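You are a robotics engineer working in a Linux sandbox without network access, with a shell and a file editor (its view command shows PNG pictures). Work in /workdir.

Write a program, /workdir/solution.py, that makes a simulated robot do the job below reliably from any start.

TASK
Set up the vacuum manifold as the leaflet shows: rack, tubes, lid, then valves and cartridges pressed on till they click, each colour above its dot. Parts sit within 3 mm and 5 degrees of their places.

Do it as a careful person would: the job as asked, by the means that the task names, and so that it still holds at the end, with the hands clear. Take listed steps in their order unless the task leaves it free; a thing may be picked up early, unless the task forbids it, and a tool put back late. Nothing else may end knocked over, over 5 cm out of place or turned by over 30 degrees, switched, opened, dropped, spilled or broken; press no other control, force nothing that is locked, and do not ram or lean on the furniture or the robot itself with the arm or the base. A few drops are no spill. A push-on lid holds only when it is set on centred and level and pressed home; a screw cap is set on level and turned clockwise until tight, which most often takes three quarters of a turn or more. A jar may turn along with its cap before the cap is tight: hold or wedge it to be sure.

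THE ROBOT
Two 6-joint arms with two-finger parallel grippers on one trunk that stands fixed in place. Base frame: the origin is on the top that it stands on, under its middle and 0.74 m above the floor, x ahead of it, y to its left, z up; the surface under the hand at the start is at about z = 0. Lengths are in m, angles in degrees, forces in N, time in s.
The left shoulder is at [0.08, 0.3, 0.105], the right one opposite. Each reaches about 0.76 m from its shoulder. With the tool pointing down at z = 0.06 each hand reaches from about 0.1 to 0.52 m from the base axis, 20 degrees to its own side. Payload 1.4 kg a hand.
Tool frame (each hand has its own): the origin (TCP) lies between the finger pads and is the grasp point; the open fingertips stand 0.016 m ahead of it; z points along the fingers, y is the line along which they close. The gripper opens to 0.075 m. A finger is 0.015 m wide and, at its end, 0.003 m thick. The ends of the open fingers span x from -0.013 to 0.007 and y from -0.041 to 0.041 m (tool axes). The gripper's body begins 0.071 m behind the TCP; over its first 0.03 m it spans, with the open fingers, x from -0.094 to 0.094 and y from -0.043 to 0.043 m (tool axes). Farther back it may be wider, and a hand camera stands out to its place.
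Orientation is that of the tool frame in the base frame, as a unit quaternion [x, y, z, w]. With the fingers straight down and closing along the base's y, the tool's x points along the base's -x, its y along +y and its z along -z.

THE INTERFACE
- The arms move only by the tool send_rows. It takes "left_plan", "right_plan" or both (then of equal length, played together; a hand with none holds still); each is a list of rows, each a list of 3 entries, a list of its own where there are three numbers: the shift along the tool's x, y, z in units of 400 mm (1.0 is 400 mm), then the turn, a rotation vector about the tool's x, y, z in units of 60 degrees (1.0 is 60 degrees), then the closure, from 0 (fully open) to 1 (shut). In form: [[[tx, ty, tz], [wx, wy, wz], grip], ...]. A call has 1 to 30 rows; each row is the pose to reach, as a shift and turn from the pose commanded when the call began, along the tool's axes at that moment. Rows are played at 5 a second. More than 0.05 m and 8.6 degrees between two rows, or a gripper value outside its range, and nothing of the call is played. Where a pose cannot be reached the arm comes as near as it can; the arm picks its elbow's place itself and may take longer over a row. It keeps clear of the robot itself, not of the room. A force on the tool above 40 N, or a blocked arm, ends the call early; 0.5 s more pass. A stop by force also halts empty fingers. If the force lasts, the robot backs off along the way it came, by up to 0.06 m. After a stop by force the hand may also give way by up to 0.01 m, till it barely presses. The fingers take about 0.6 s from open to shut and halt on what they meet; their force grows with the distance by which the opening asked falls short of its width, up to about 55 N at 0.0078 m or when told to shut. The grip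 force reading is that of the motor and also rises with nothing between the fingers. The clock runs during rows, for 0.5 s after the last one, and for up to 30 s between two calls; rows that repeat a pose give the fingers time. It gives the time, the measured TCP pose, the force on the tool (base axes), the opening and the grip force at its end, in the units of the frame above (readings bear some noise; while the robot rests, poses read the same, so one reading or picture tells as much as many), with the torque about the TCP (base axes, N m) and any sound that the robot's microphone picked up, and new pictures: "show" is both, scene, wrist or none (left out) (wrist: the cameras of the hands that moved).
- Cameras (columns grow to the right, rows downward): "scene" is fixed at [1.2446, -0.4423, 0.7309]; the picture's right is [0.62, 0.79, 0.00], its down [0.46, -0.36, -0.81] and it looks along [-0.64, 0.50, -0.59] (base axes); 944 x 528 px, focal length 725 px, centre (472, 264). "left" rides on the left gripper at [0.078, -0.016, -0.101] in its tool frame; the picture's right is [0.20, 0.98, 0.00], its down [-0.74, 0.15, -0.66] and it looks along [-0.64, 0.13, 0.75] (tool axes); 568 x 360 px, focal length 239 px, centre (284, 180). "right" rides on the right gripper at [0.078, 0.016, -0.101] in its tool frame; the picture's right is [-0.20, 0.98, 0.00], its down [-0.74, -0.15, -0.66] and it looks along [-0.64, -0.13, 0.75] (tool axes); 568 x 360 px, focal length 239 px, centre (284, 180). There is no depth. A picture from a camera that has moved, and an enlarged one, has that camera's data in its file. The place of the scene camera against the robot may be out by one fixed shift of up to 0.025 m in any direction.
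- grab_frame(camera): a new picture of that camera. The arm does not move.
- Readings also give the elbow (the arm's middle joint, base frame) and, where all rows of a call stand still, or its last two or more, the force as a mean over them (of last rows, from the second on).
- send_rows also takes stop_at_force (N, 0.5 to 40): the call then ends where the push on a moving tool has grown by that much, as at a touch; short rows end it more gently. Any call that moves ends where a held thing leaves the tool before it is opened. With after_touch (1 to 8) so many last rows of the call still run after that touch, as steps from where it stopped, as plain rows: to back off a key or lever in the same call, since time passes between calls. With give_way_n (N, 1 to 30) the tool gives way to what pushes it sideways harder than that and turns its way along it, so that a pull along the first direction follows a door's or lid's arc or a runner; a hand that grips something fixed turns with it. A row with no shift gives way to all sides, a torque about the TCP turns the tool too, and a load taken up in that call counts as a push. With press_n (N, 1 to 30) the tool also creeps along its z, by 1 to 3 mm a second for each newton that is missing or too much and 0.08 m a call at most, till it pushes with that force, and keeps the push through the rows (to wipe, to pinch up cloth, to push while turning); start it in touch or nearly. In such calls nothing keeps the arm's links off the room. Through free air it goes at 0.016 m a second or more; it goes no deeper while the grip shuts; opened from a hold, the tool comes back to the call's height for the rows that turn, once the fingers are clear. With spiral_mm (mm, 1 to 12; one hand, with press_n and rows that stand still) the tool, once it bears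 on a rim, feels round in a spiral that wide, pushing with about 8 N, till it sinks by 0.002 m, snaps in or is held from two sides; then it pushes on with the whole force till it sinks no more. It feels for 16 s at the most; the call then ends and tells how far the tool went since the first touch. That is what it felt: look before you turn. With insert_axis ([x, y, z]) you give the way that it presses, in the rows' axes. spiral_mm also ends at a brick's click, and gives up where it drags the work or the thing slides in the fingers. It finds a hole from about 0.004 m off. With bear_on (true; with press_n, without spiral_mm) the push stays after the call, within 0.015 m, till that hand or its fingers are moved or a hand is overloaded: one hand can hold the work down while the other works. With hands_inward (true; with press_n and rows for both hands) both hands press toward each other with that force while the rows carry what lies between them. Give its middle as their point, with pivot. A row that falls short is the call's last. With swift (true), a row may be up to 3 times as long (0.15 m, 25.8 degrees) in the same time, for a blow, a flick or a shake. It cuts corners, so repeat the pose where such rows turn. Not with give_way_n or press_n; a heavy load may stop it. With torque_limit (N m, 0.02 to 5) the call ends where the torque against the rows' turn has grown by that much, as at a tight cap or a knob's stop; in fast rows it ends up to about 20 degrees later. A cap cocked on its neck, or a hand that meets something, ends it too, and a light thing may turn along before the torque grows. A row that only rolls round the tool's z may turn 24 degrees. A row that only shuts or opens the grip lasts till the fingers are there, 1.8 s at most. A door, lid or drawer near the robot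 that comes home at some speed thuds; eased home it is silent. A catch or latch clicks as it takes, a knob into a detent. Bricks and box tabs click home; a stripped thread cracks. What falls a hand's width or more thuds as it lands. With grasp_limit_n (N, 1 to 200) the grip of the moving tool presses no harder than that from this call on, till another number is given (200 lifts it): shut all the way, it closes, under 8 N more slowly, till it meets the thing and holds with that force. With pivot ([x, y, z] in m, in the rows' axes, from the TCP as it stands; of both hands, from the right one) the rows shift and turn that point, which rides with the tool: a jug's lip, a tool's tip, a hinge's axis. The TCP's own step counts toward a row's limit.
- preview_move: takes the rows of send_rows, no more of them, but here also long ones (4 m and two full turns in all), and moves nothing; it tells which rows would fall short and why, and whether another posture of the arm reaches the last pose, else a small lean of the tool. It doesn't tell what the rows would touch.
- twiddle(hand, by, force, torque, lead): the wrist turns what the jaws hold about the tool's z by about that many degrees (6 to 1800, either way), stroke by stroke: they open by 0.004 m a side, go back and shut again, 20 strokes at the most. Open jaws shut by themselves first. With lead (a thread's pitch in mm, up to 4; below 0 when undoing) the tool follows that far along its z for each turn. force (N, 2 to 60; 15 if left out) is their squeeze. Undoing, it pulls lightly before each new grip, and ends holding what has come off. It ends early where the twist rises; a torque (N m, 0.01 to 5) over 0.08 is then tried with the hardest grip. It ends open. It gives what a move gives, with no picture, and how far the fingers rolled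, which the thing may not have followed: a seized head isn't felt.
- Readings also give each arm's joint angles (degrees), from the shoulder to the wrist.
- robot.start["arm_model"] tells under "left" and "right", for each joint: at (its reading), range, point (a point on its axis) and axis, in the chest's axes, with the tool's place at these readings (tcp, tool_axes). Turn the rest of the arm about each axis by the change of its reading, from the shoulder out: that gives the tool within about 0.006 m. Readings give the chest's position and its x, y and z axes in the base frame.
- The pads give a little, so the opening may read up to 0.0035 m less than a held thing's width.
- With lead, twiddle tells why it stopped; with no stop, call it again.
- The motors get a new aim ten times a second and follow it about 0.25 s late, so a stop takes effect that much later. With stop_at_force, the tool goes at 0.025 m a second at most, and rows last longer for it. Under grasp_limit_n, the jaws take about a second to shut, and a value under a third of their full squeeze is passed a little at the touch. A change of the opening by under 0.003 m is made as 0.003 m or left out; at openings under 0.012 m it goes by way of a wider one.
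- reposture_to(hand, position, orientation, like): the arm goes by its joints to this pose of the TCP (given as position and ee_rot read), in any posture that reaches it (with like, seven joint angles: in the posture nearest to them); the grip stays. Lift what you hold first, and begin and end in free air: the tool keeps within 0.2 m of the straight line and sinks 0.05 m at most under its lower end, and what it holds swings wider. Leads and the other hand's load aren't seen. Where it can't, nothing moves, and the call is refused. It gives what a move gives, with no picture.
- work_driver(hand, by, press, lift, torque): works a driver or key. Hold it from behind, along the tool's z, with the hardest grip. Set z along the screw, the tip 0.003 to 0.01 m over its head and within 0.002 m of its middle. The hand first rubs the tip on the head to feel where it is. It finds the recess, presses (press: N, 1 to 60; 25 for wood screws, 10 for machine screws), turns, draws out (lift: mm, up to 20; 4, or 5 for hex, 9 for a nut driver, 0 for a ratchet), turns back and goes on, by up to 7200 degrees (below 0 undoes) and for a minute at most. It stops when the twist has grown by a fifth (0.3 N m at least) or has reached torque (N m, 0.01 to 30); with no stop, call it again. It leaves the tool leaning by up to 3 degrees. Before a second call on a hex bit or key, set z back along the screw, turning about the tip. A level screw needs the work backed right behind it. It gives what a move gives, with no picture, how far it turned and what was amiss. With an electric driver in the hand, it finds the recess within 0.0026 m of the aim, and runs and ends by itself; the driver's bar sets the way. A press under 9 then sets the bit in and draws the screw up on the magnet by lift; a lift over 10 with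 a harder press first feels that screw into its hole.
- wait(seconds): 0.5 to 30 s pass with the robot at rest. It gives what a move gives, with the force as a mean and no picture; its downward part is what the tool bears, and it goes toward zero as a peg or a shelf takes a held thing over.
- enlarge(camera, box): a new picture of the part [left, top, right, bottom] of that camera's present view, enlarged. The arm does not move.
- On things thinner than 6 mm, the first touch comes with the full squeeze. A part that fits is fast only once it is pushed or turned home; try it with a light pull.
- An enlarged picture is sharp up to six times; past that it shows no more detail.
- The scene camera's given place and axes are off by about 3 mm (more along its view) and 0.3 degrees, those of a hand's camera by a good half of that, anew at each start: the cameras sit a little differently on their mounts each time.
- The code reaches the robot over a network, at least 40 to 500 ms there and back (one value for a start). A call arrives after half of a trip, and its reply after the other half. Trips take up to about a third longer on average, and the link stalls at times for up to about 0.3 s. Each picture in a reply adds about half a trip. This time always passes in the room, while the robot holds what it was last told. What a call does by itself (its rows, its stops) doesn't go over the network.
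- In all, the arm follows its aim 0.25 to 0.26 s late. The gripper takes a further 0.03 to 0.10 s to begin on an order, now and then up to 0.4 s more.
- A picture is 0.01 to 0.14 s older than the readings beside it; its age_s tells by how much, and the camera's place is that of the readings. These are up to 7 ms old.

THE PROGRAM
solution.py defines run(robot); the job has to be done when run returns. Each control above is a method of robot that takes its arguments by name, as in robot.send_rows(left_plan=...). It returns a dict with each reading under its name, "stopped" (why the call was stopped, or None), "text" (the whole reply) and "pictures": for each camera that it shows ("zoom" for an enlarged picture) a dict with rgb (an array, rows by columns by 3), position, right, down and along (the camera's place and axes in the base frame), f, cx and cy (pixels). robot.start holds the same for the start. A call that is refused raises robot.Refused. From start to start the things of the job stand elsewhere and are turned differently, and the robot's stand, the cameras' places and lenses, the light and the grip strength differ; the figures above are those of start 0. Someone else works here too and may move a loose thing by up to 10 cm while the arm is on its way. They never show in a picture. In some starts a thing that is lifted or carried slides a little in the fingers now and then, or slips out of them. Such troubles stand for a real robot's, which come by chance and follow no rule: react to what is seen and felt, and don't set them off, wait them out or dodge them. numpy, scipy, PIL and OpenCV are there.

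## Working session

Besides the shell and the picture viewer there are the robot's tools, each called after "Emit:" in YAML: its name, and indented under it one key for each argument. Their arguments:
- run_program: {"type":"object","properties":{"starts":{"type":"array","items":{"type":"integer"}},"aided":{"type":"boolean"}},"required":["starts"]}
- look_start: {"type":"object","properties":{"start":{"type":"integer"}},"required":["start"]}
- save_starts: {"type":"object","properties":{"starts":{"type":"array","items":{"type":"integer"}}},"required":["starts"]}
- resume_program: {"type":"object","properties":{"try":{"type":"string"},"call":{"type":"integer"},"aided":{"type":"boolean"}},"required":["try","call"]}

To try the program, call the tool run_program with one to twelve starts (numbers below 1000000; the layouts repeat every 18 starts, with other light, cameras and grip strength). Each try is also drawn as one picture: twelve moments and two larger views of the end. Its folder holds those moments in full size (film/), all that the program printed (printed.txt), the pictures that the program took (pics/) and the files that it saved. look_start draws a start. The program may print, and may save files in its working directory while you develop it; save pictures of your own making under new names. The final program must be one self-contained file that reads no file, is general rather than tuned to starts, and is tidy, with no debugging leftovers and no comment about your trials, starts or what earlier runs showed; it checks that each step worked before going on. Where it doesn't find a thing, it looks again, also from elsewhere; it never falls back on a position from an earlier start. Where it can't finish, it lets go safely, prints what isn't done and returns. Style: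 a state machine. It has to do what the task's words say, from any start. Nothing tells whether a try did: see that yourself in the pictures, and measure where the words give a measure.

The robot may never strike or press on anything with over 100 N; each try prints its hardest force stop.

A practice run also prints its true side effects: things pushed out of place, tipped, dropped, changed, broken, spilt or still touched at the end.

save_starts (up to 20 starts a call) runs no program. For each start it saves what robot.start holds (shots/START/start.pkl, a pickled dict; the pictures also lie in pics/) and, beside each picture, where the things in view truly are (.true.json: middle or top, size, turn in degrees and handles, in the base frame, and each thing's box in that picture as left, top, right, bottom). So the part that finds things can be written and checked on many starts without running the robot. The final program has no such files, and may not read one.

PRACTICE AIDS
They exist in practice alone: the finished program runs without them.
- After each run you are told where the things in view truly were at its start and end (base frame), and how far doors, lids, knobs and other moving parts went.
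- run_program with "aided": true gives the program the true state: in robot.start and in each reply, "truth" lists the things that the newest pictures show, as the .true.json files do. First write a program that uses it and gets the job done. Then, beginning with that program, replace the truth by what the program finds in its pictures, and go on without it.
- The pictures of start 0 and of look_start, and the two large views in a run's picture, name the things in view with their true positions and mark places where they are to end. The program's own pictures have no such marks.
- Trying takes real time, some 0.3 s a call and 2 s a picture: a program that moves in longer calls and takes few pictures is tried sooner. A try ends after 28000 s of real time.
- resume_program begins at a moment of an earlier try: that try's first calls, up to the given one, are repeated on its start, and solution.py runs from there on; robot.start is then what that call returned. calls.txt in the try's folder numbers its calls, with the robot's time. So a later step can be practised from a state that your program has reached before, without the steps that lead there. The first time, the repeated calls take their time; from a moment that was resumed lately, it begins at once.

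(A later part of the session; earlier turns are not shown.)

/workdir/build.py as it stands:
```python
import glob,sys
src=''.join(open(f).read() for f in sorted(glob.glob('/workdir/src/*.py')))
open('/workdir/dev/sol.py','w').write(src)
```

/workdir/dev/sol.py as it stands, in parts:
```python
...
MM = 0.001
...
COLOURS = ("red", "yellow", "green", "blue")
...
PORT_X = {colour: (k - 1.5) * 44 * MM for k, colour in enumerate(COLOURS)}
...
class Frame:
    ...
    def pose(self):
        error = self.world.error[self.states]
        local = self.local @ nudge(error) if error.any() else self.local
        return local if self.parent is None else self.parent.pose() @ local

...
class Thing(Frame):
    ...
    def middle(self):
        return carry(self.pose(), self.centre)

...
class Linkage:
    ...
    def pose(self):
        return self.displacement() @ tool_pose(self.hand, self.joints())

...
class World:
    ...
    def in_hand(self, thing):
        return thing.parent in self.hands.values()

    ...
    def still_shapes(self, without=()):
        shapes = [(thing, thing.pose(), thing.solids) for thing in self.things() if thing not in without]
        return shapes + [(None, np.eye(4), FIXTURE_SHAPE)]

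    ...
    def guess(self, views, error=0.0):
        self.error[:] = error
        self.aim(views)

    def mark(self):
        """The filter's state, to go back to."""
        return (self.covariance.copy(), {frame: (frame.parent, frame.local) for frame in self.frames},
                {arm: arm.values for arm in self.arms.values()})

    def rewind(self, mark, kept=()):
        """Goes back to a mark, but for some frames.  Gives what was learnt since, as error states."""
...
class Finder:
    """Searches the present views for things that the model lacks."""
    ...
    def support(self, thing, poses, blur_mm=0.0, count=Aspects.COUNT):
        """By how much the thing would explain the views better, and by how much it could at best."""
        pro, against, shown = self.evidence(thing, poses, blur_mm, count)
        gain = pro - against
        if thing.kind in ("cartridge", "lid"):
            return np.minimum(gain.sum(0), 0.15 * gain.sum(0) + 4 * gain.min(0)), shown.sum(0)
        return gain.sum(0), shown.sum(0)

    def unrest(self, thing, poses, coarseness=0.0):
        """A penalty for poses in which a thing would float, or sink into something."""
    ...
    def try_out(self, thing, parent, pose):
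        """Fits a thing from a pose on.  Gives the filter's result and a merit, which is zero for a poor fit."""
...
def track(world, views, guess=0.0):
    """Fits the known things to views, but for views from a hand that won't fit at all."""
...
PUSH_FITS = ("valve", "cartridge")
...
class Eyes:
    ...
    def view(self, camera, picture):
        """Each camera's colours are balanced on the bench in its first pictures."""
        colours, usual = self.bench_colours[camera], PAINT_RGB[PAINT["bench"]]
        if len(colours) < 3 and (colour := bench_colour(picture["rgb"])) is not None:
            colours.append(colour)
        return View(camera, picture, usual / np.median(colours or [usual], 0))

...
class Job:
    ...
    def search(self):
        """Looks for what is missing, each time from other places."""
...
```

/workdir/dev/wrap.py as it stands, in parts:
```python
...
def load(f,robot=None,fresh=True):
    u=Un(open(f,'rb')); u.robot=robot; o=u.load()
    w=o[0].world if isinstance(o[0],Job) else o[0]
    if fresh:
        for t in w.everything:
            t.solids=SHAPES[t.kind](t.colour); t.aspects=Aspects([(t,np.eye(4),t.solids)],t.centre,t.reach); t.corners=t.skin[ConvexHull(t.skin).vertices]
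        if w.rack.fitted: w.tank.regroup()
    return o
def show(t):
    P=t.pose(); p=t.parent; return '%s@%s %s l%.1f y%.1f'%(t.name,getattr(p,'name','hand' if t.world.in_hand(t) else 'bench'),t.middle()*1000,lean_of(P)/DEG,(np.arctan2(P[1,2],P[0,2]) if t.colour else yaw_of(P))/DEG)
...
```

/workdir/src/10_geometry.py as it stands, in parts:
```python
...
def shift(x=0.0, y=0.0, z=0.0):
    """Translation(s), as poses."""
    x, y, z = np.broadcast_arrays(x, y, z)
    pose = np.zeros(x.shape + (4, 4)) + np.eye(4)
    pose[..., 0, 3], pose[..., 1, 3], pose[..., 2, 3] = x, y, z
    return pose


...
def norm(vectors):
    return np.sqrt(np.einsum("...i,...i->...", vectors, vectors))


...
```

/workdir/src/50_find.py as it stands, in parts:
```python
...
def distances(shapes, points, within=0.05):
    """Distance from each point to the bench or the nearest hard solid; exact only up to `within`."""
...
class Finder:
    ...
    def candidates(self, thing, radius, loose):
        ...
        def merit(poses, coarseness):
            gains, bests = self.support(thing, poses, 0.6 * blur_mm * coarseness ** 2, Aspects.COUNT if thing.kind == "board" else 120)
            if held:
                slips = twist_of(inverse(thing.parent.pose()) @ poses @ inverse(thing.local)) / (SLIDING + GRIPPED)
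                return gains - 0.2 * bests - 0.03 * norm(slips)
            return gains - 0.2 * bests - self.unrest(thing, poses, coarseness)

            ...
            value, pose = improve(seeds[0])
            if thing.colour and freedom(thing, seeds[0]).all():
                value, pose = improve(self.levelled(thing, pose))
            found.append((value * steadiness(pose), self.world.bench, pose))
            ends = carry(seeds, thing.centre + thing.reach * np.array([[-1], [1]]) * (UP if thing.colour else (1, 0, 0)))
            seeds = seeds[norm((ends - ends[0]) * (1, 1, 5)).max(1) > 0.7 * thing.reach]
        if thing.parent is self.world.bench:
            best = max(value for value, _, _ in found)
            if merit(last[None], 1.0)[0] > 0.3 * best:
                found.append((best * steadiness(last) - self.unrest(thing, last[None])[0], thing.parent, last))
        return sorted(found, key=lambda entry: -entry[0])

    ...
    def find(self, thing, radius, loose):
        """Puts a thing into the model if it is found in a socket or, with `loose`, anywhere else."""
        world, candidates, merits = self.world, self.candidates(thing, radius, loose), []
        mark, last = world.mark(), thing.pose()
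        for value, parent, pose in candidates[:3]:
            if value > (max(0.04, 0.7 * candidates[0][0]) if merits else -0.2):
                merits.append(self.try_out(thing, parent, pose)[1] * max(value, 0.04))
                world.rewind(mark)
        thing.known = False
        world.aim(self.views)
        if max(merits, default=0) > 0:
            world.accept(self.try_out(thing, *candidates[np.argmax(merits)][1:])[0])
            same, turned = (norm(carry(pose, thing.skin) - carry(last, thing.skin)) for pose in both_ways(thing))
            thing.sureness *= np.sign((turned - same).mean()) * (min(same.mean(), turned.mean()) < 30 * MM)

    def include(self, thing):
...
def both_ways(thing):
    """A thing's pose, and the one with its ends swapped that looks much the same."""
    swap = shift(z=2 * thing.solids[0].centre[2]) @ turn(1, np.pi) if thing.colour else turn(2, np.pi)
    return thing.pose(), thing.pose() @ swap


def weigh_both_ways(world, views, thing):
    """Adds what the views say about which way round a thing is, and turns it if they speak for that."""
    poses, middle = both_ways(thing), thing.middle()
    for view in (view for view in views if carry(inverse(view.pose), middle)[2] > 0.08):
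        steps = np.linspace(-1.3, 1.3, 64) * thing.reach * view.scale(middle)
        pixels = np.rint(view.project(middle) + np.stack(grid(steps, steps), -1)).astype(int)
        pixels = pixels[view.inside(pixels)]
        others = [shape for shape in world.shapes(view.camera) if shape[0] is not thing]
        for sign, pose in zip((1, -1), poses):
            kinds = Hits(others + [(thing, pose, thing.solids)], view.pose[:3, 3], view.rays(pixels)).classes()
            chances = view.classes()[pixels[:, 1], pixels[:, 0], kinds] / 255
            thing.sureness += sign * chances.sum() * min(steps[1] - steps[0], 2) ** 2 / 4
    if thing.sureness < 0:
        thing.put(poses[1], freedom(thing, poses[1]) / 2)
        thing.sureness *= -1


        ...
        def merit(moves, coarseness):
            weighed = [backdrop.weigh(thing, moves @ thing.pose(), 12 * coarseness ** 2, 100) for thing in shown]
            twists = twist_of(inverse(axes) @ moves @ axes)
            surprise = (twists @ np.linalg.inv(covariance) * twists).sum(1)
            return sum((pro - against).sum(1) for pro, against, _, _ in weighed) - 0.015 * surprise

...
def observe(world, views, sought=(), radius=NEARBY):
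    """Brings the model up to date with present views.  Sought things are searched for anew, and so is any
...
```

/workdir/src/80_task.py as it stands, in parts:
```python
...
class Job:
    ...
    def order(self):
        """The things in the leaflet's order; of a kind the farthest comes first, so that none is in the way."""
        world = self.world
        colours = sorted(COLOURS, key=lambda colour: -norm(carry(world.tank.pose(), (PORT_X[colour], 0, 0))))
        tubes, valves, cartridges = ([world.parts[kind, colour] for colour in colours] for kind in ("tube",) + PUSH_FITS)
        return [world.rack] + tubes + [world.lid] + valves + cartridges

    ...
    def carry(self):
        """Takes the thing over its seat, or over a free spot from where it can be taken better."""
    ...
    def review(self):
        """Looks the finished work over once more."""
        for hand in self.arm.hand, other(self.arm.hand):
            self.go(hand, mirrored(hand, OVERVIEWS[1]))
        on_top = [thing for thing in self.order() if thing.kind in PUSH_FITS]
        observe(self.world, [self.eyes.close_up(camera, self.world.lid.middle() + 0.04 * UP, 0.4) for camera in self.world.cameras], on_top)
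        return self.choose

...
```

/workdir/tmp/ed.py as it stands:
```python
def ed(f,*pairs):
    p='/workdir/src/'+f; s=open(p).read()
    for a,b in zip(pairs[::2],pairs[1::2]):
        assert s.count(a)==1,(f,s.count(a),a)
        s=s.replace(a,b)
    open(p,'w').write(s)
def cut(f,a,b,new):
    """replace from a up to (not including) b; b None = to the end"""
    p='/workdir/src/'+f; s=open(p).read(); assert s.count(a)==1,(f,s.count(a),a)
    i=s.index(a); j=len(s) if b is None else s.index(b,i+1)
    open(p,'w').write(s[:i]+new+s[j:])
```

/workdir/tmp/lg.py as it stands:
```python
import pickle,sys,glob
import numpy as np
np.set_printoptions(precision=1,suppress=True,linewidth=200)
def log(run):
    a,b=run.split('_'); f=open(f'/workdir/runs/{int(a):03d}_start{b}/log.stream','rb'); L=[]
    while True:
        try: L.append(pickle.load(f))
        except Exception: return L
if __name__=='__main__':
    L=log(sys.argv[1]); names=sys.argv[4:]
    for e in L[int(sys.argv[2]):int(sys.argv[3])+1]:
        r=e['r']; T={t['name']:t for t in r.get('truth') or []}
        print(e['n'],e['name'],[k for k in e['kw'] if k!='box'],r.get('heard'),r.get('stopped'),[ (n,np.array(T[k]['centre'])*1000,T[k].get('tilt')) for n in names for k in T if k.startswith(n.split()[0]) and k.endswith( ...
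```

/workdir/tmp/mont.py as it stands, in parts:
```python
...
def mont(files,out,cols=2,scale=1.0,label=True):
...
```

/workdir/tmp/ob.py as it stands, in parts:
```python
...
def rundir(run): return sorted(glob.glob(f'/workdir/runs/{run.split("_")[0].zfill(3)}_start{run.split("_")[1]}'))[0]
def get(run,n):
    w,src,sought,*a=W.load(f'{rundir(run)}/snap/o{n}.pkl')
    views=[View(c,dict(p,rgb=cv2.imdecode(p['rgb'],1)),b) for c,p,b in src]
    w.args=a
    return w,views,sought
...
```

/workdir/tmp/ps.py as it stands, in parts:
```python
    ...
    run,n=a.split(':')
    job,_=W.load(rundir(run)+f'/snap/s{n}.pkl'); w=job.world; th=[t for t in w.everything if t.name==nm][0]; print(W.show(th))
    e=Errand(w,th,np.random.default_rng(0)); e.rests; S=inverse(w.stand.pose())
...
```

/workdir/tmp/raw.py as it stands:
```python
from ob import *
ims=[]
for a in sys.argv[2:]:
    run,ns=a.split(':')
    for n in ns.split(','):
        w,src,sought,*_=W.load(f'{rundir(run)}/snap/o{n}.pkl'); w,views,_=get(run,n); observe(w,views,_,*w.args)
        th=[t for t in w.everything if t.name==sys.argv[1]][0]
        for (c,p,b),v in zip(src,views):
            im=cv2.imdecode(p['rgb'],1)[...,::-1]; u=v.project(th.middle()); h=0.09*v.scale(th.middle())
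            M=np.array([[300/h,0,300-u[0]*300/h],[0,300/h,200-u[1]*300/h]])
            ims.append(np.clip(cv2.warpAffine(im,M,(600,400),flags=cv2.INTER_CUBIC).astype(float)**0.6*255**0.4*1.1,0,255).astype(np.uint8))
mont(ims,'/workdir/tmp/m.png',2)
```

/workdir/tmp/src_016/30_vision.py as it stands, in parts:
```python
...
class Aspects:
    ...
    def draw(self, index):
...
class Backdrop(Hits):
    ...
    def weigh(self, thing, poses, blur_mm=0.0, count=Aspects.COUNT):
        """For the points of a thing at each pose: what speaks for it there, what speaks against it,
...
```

```bash
cd /workdir/tmp; cat reg.py; python3 - <<'E'
from ob import *
np.set_printoptions(precision=2)
w,views,_=get('17_50',216); th=w.lid
w.aim(views); ims=[draw(w,views[0],600/views[0].size[0])]
post,tally=track(w,views); print([(v.camera,{t.name:c for t,c in tl.items()}) for v,tl in tally.items()],W.show(th)); ims.append(draw(w,views[0],600/views[0].size[0]))
w.guess(views); th.known=False; f=Finder(w,views); P=th.pose()[None]
for b in f.backdrops:
    pro,ag,sh,col=b.weigh(th,P); print(b.view.camera,[(x*~col).sum().round(2) for x in(pro,ag,sh)],[(x*col).sum().round(2) for x in(pro,ag,sh)])
print(f.support(th,P),f.unrest(th,P))
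m=w.mark(); print(f.try_out(th,w.bench,P[0])[1],W.show(th)); ims.append(draw(w,views[0],600/views[0].size[0])); w.rewind(m)
print(f.try_out(th,w.bench,shift(-.007,.007,-.008)@P[0])[1],W.show(th))
mont(ims,'m.png',3)
E
sed -n '/^class Backdrop/,$p' ../src/30_vision.py
```

```text
import sys; sys.path.insert(0,'/workdir/dev')
from util import *
def reg(n):
    L=loadrun(f'006_start{n}'); R=[withpics(l['r']) for l in L]; T=truthof(L); w=World(R[0]); put_truth(w,T)
    V=lambda r,c,k=None: View(c,r['pictures'][k or c],w.balances[c])
    for k in (5,3):
        w.take_reading(R[k]); views=[V(R[k],c) for c in ('scene','left','right')]+[V(R[k+1],'scene','zoom')]; w.aim(views)
        if k==5:
            v=views[0]; v.camera='x'; w.cameras['x']=w.cameras['scene']; pull_in(w,[v]); v.camera='scene'; w.accept(w.fit(views[:1],(8,6,4,3,2,1))[0]); w.aim(views)
        pull_in(w,views); p,t=w.fit(views,(6,4,3,2,1.5,1)); w.accept(p)
        yield w,views
def wire(im,v,pose,solids,s=1,col=(255,0,255)):
    for so in solids:
        segs=[]
        if isinstance(so,Hull):
            on=np.abs(so.corners@so.planes[:,:3].T+so.planes[:,3])<1e-5
            segs=[(so.corners[i],so.corners[j]) for i in range(len(on)) for j in range(i) if (on[i]&on[j]).sum()>=2]
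        else:
            for e in (-1,1): r=so.centre+e*so.half*so.axis+so.radius*ring(so.axis,24); segs+=list(zip(r,np.roll(r,1,0)))
        for a,b in segs:
            p=carry(inverse(v.pose)@pose,np.array([a,b]))
            if p[:,2].min()>0.02:
                q=np.rint(((v.pixels(p)+.5)*s-.5)*16).astype(int); cv2.line(im,tuple(q[0]),tuple(q[1]),col,1,cv2.LINE_AA,4)
def bgr(v,s=1): return cv2.resize(np.clip(v.rgb,0,255).astype(np.uint8)[...,::-1].copy(),None,fx=s,fy=s,interpolation=cv2.INTER_CUBIC)
if __name__=='__main__':
    ims=[]
    for n in (20,28,27,23):
        w,views=next(reg(n)); w.leaflet.known=False; Finder(w,views[:1]).find(w.leaflet); im=bgr(views[0]); wire(im,views[0],w.leaflet.pose(),w.leaflet.solids); ims.append(im)
        print(n,views[0].pose[:3].ravel().tolist(),views[0].focal,file=open(f'tmp/cam{n}.txt','w')); pickle.dump((views[0].pose,views[0].focal),open(f'tmp/cam{n}.pkl','wb'))
    mont(ims,'tmp/m.png',2)
[('left', {'lid': array([ 93, 132]), 'board': array([3, 3])}), ('scene', {'lid': array([261, 275]), 'board': array([41, 41])})] lid@bench [547.04 294.55  35.12] l0.7 y0.2
left [np.float64(0.32), np.float64(0.14), np.float64(0.43)] [np.float64(0.05), np.float64(0.06), np.float64(0.19)]
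scene [np.float64(0.51), np.float64(0.05), np.float64(0.61)] [np.float64(0.2), np.float64(0.0), np.float64(0.21)]
(array([0.84]), array([1.43])) [0.]
1.2075651710927089 lid@bench [547.14 294.61  35.13] l0.8 y0.2
0.8302142269736841 lid@bench [541.19 301.48  27.36] l1.7 y1.0
class Backdrop(Hits):
    """The model drawn coarsely into a view, to weigh what a thing would add to it."""

    def __init__(self, view, shapes):
        self.view, self.step = view, int(view.size[0] // 140)
        columns, rows = (np.arange(0, size, self.step) + (self.step - 1) / 2 for size in view.size)
        self.rows = len(rows)
        super().__init__(shapes, view.pose[:3, 3], view.rays(np.stack(grid(columns, rows), -1)))

    def cell(self, column, row):
        return column // self.step * self.rows + row // self.step

    def weigh(self, thing, poses, blur_mm=0.0, count=Aspects.COUNT):
        """For the points of a thing at each pose: what speaks for it there, what speaks against it,
        how much could speak for it at best, and whether it is a coloured one."""
        view = self.view
        in_camera = (inverse(view.pose) @ poses).astype(np.float32)
        points, classes = thing.aspects.take(inverse(in_camera)[:, :3, 3], count)
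        seen = carry(in_camera, points)
        pixel = np.rint(view.pixels(seen))
        inside = view.inside(pixel) & (seen[..., 2] > 0.02)
        column, row = np.moveaxis((pixel * inside[..., None]).astype(int), -1, 0)
        cell = self.cell(column, row)
        scale = view.focal / np.maximum(carry(in_camera, thing.centre)[:, 2], 0.05)
        blur = blur_mm * MM * np.median(scale)
        blur = int(2 ** min(np.round(np.log2(blur)), 5)) if blur > 0.71 else 0
        chances, column, row = view.classes(blur), column // max(blur, 1), row // max(blur, 1)
        depth = norm(seen)
        weight = (inside & (depth < self.depth[cell] + 6 * MM + 0.1 * (classes < 0) * thing.reach)) * 1.5 / count
        weight *= np.minimum(thing.reach * scale / 16, 1)[:, None]
        behind, kind = self.classes()[cell], np.abs(classes)
        kind = np.where(self.veils[PAINT["glass"]][cell] < depth, kind % VEILED + VEILED, kind)
        behind = np.where(kind > VEILED, behind % VEILED + VEILED * (behind > 0), behind)
        own = chances[row, column, kind] / 255
        against = np.where(classes > 0, chances[row, column, behind] / 255, own * (behind != kind) * ((behind > 0) | COLOURED[kind]))
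        return weight * own * (classes > 0), weight * against, weight * (classes > 0), COLOURED[kind]
```

View /workdir/tmp/m.png

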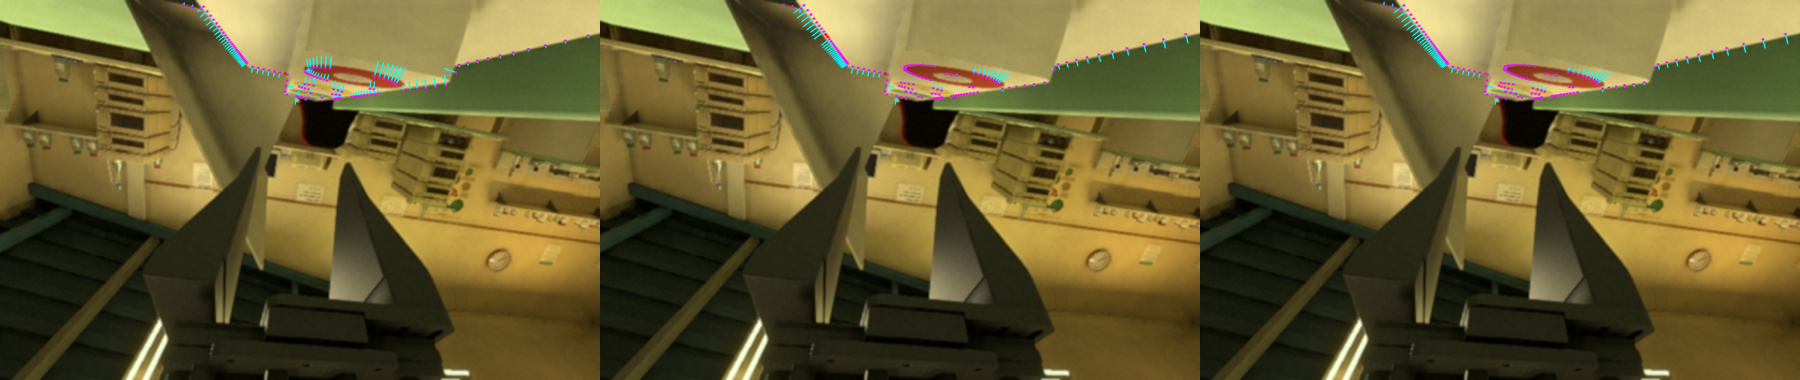

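```bash
cd /workdir/tmp; cat > e1.py <<'E'
from ed import *
ed('50_find.py','merit(last[None], 1.0)[0] > 0.3 * best','merit(last[None], 0.0)[0] > 0.3 * best')
E
python3 e1.py; cd ..; python3 build.py; cd tmp; python3 ob.py -v -q 17_50:216; cat > rg.py <<'E'
"""replay looks with sought things; error of found things against truth, relative to the tank/stand"""
from ob import *
from lg import log
import re
NM={'tank':'manifold tank','lid':'manifold lid','rack':'collection rack','stand':'cartridge board','board':'lid board','tube':'collection tube','valve':'flow valve','cartridge':'extraction cartridge'}
def tn(t): return (t.colour+' ' if t.colour else '')+NM.get(t.kind,'x')
for run in sys.argv[1:]:
    L=log(run); ns=sorted(int(re.search(r'o(\d+)\.pkl',f)[1]) for f in glob.glob(rundir(run)+'/snap/o*.pkl')); errs=[]
    for n in ns:
        w,views,sought=get(run,n)
        if not sought or n<36: continue
        T={}
        for e in L[:n+1]: T.update({t['name']:np.array(t['centre']) for t in e['r'].get('truth') or [] if 'centre' in t})
        was={t:t.known for t in w.everything}
        f=observe(w,views,sought,*w.args); off=w.tank.middle()-T['manifold tank']
        for t in w.everything:
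            if t in f and tn(t) in T and not w.in_hand(t):
                e=(t.middle()-off-T[tn(t)])*1000; errs.append(norm(e))
                if norm(e)>4.5: print(' ',run,n,W.show(t),'err',e)
            elif t in sought and t not in f or was[t] and not t.known: print(' ',run,n,t.name,'not found','known' if t.known else 'UNKNOWN')
    print(run,len(errs),'median %.1f'%np.median(errs),flush=True)
E
(python3 rg.py 17_50 17_40 17_43 17_46 > d1.txt 2>&1 & python3 rg.py 17_48 17_49 17_51 > d2.txt 2>&1; wait); cat d1.txt d2.txt | cut -c1-150 | head -70
```

```text
 cand lid 0.57 [541. 302.  26.] 1; 0.57 [547. 295.  35.] 1; 0.15 [424. 328.  33.] 3; -0.14 [436. 317.  26.] 1;
 cand leaflet -0.05 [836. 274. 130.] 0; -0.07 [1035.  276.  130.] 0; -0.08 [847. 166. 130.] 0; -0.09 [969. 275. 130.] 0;
found ['lid'] sure {'tank': 175, 'lid': 254, 'red valve': 24, 'yellow valve': 162, 'green valve': 34, 'blue valve': 151}
17_50 216 2.6s ['lid@bench [547.2 294.6  35.2] l0.9 y0.2']
  17_50 219 lid@bench [540.5 302.3  26.4] l1.8 y1.1 err [-6.9  8.6 -8.9]
  17_50 225 lid@bench [541.4 301.4  27.4] l1.7 y1.0 err [-5.9  7.6 -7.8]
  17_50 234 lid@bench [542.4 301.6  27.1] l1.7 y1.1 err [-6.   7.8 -8.1]
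  17_50 241 lid@bench [544.7 299.8  29.2] l1.5 y0.9 err [-4.6  6.  -6.1]
  17_50 248 lid@bench [543.4 301.9  26.8] l1.8 y1.3 err [-6.6  8.2 -8.4]
  17_50 255 lid@bench [545.  300.1  28.9] l1.5 y1.0 err [-5.1  6.4 -6.3]
  17_50 262 lid@bench [545.6 300.7  28.1] l1.6 y1.0 err [-5.5  7.  -7.1]
  17_50 270 lid@bench [544.8 301.5  27.1] l1.7 y1.2 err [-6.3  7.8 -8.1]
17_50 31 median 0.9
  17_40 560 red cartridge not found known
  17_40 560 yellow cartridge not found known
  17_40 560 green cartridge not found known
  17_40 560 blue cartridge not found known
17_40 53 median 0.8
  17_43 548 red cartridge not found known
  17_43 548 yellow cartridge not found known
  17_43 548 green cartridge not found known
  17_43 548 blue cartridge not found known
  17_43 548 red valve not found known
  17_43 548 yellow valve@bench [436.2   4.8 158.6] l0.1 y-138.7 err [-4.5  3.3  1.3]
17_43 47 median 1.1
  17_46 559 red cartridge not found known
  17_46 559 yellow cartridge not found known
  17_46 559 green cartridge not found known
  17_46 559 blue cartridge not found known
  17_46 559 red valve not found known
17_46 48 median 0.9
  17_48 621 red cartridge not found known
  17_48 621 yellow cartridge not found known
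  17_48 621 green cartridge not found known
  17_48 621 blue cartridge not found known
17_48 53 median 0.9
  17_49 87 blue valve not found UNKNOWN
  17_49 122 blue valve@bench [349.2 227.    7.8] l89.9 y154.8 err [-9.6  5.2 -7.3]
  17_49 160 blue valve@bench [381.5 249.9   7.8] l90.0 y-127.3 err [22.9 28.7 -7.4]
  17_49 267 blue valve@bench [358.9 221.7  22.5] l179.9 y-27.0 err [0.8 0.3 7.2]
  17_49 271 blue valve@bench [358.1 221.9  22.5] l180.0 y34.5 err [0.1 0.6 7.1]
  17_49 602 red cartridge not found known
  17_49 602 yellow cartridge not found known
  17_49 602 green cartridge not found known
  17_49 602 blue cartridge not found known
17_49 56 median 1.0
  17_51 585 red cartridge not found known
  17_51 585 yellow cartridge not found known
  17_51 585 green cartridge not found known
  17_51 585 blue cartridge not found known
17_51 48 median 0.8
```

```bash
cd /workdir/tmp; grep "blue valve" ../runs/017_start49/trace.txt | sed 's/.*\(\[[0-9]* [0-9]*s\]\)/\1/' | grep -oE "^\[[0-9]+|(LOST )?blue valve@[^;]{0,50}|LOST blue valve|GRASP|REACH" | tr '\n' ' ' | sed 's/\[\([0-9]*\) /\n\1 /g' | cut -c1-150; python3 ob.py -v -q 17_49:87,267; python3 raw.py "blue valve" 17_49:87,267
```

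```text
44 blue valve@bench [359.3 222.7  14.5] l0.1 y-103.8 
87 LOST blue valve 
122 blue valve@bench [349.2 227.    7.8] l89.9 y154.8 
127 blue valve@bench [341.2 230.6   7.8] l90.1 y-25.2 
160 blue valve@bench [381.5 249.9   7.8] l90.0 y-127.3 
173 blue valve@bench [341.1 230.1   7.8] l90.0 y-25.2 
263 REACH 
267 blue valve@bench [358.9 221.7  22.5] l179.9 y-27.0 
267 REACH 
271 REACH 
276 blue valve@bench [358.6 221.6  14.4] l0.1 y-171.9 
392 REACH 
398 GRASP blue valve@bench [358.4 222.2  14.6] l0.1 y-58.6 right slant  
604 
 cand blue tube 1.55 [264.  80.  58.] 0; -1.98 [212.  81.  58.] 0; -2.56 [368.  80.  58.] 0; -2.57 [316.  80.  58.] 0;
 cand blue valve -0.01 [305. 253.   8.] 90; -0.01 [359. 223.  14.] 0; -0.16 [355. 225.  15.] 180; -0.21 [351. 225.   8.] 90;
found ['blue tube'] sure {'tank': 181, 'lid': 155, 'red valve': 133, 'yellow valve': 39, 'green valve': 149, 'blue valve': 85}
17_49 87 2.1s ['blue tube@stand [263.9  80.4  57.9] l0.0 y66.6', 'LOST blue valve']
 cand blue valve 1.23 [359. 222.  15.] 0; 0.54 [363. 220.  15.] 180; 0.47 [359. 222.  23.] 180; 0.30 [357. 223.  12.] 67;
found ['blue valve'] sure {'tank': 181, 'lid': 155, 'red valve': 151, 'yellow valve': 133, 'green valve': 184, 'blue valve': 98}
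17_49 267 1.8s ['blue valve@bench [358.9 221.7  22.5] l179.9 y-27.0']
```

View /workdir/tmp/m.png

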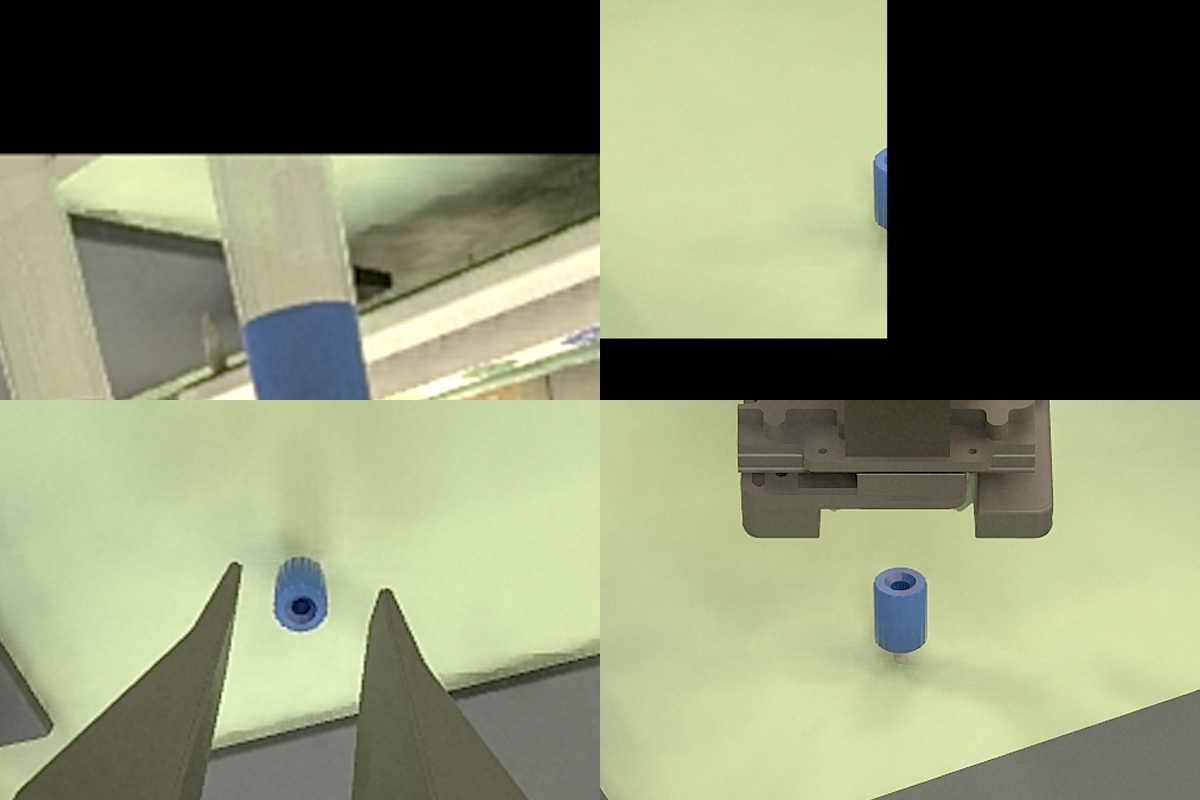

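```bash
cd /workdir/tmp; cat > e1.py <<'E'
from ed import *
ed('50_find.py','''            same, turned = (norm(carry(pose, thing.skin) - carry(last, thing.skin)) for pose in both_ways(thing))
            thing.sureness *= np.sign((turned - same).mean()) * (min(same.mean(), turned.mean()) < 30 * MM)
''','''            axis = 2 if thing.colour else 0
            facing, moved = thing.pose()[:3, axis] @ last[:3, axis], norm(thing.middle() - carry(last, thing.centre))
            thing.sureness *= np.sign(facing) * (abs(facing) > 0.8 and moved < 60 * MM)
''','''    poses, middle = both_ways(thing), thing.middle()
''','''    poses, middle = both_ways(thing), thing.middle()
    if thing.colour and abs(distances(world.still_shapes([thing]), carry(poses[1], thing.skin)).min()) > 5 * MM:
        return
''')
ed('80_task.py','''        on_top = [thing for thing in self.order() if thing.kind in PUSH_FITS]
''','''        on_top = [self.world.parts["cartridge", colour] for colour in COLOURS]
''')
E
python3 e1.py; cd ..; python3 build.py; cd tmp; cat fin.py; python3 - <<'E'
from ob import *
from lg import log
import re
for run in '17_40 17_43 17_46 17_48 17_49 17_51 16_6 16_9 16_11'.split():
    L=log(run); tr=open(rundir(run)+'/trace.txt').read(); rel=re.findall(r'\[(\d+) \d+s\] RELEASE +off \[(.*?)\]',tr)[:5]; s=''
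    for (n,off),nm in zip(rel,range(5)):
        n=int(n); job,_=W.load(rundir(run)+f'/snap/s{n}.pkl',fresh=False); th=job.thing; w=job.world
        def true(n,name):
            T={}
            for e in L[:n+1]: T.update({t['name']:np.array(t['centre']) for t in e['r'].get('truth') or [] if 'centre' in t})
            R=w.tank.pose()[:3,:3]; return ((T[name]-T['manifold tank']-R@np.array([-0.023+(PORT_X[name.split()[0]] if 'tube' in name else 0),0,0]))*1000)[:2].round().astype(int)
        name=(th.colour+' collection tube') if th.colour else 'collection rack'
        est=(th.middle()-carry(w.tank.pose(),(PORT_X.get(th.colour,0),0,0)))[:2]*1000
        s+=f' {job.arm.hand[0]} est{est} true{true(n,name)}>{true(n+5,name)}'+(f'r{true(n+5,"collection rack")}' if th.colour else '')
    print(run,re.sub(r' +',' ',s).replace('[ ','['))
E
```

```text
import sys; from lg import *
def last_truth(run):
    T={}
    for e in log(run):
        for t in e['r'].get('truth') or []: T[t['name']]=t
    return T
PX=dict(red=-66,yellow=-22,green=22,blue=66)
def offsets(T):
    k=T['manifold tank']; a=np.radians(k['yaw']); R=np.array([[np.cos(a),np.sin(a),0],[-np.sin(a),np.cos(a),0],[0,0,1]]); out={}
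    for n,t in T.items():
        w=n.split(); p=R@(np.array(t['centre'])-np.array(k['centre'])*(1,1,0))*1000+(23,0,0)
        z={'rack':61,'tube':66.5,'lid':125,'valve':157.5,'cartridge':201}.get(w[-1])
        if z: out[n]=(p-(PX.get(w[0],0),0,z),t['tilt'],(t['yaw']-k['yaw']+90)%180-90)
    return out
if __name__=='__main__':
  for run in sys.argv[1:]:
    T=last_truth(run); O=offsets(T)
    print(run,T['manifold tank']['yaw'],' '.join('%s%s(%.1f,%.1f,%.1f t%s%s)'%(n[0],n.split()[-1][0].upper(),*p,t,' y%.1f'%y if n[-3:] in('ack','lid') else '') for n,(p,t,y) in O.items() if n.split()[-1] in('rack','tube','lid') or np.linalg.norm(p)>2 and np.linalg.norm(p)<20))
17_40  l est[0.3 0.1] true[1 -1]>[0 -1] l est[-0.2 0. ] true[0 1]>[0 0]r[0 -1] l est[-0.6 0.8] true[-1 1]>[-1 1]r[0 0] r est[-1.3 0.3] true[1 -1]>[2 0]r[2 -1] r est[1.2 -1.5] true[2 -2]>[1 -2]r[2 -1]
17_43  r est[0. -1.2] true[0 -1]>[0 -1] l est[0.1 -1.3] true[0 -1]>[-1 -1]r[-1 -1] l est[-1. -0.7] true[-1 -1]>[0 -1]r[-1 -1] r est[-1.6 -0.2] true[-1 0]>[-1 0]r[-1 -1] l est[-1.6 -1.3] true[-2 -1]>[-2 -1]r[-1 -1]
17_46  l est[0.8 -0.4] true[0 -1]>[0 -1] r est[0.2 0. ] true[1 -2]>[1 -1]r[1 -1] r est[-1.1 -2.2] true[1 -1]>[1 -1]r[1 -1] r est[1.1 -1.5] true[2 -1]>[2 -2]r[1 -1] l est[-0.3 -1.5] true[2 -1]>[1 -1]r[1 -1]
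17_48  r est[-1.1 -0.8] true[-1 -1]>[-1 -1] r est[-1.8 -0.2] true[-2 -2]>[-1 -2]r[-1 -1] r est[-1.5 -0.4] true[-1 -1]>[-2 -1]r[-1 -1] r est[-1.4 -1.9] true[-1 -1]>[-2 -1]r[-1 -1] r est[-1.8 -2.1] true[0 -1]>[-1 -1]r[-1 -1]
17_49  l est[-0.8 0.3] true[-1 1]>[-1 1] r est[-0.2 0.1] true[-1 0]>[0 1]r[-1 1] r est[-1.3 0.1] true[-1 0]>[0 0]r[-1 1] r est[-0.3 0.8] true[0 1]>[-1 0]r[-1 1] r est[-1. 0.4] true[0 1]>[-1 0]r[-1 1]
17_51  r est[0.5 -0.3] true[0 0]>[-1 0] r est[-0.3 -0.6] true[-2 1]>[-2 0]r[-1 0] r est[-0.9 -0.9] true[-1 0]>[-1 0]r[-2 0] r est[-0.9 -1.2] true[-1 0]>[-2 0]r[-1 0] r est[-1.8 -1.4] true[-1 -1]>[-1 -1]r[-1 0]
16_6  l est[0.5 0.1] true[0 0]>[0 0] l est[0. 0.5] true[0 1]>[-1 0]r[0 0] l est[0.4 0.8] true[-1 -1]>[-1 -1]r[0 0] r est[-1.6 -0.7] true[0 0]>[0 -1]r[0 0] r est[-0.7 0. ] true[0 1]>[-1 1]r[0 0]
16_9  l est[0.7 -0.3] true[1 -1]>[1 -1] l est[0.3 -1. ] true[1 -1]>[0 -2]r[1 -1] l est[0.1 0. ] true[1 -2]>[0 -1]r[1 -1] l est[0. 0.6] true[1 0]>[1 0]r[1 0] r est[0.7 1.4] true[1 1]>[1 0]r[1 0]
16_11  r est[0.7 0.1] true[0 0]>[0 0] l est[-1.3 2.1] true[-1 1]>[-1 1]r[0 1] l est[-0.8 1.8] true[-1 1]>[-1 1]r[0 1] r est[-1.3 0.7] true[-1 1]>[0 1]r[-1 1] r est[-0.8 1. ] true[0 0]>[-1 1]r[0 0]
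```

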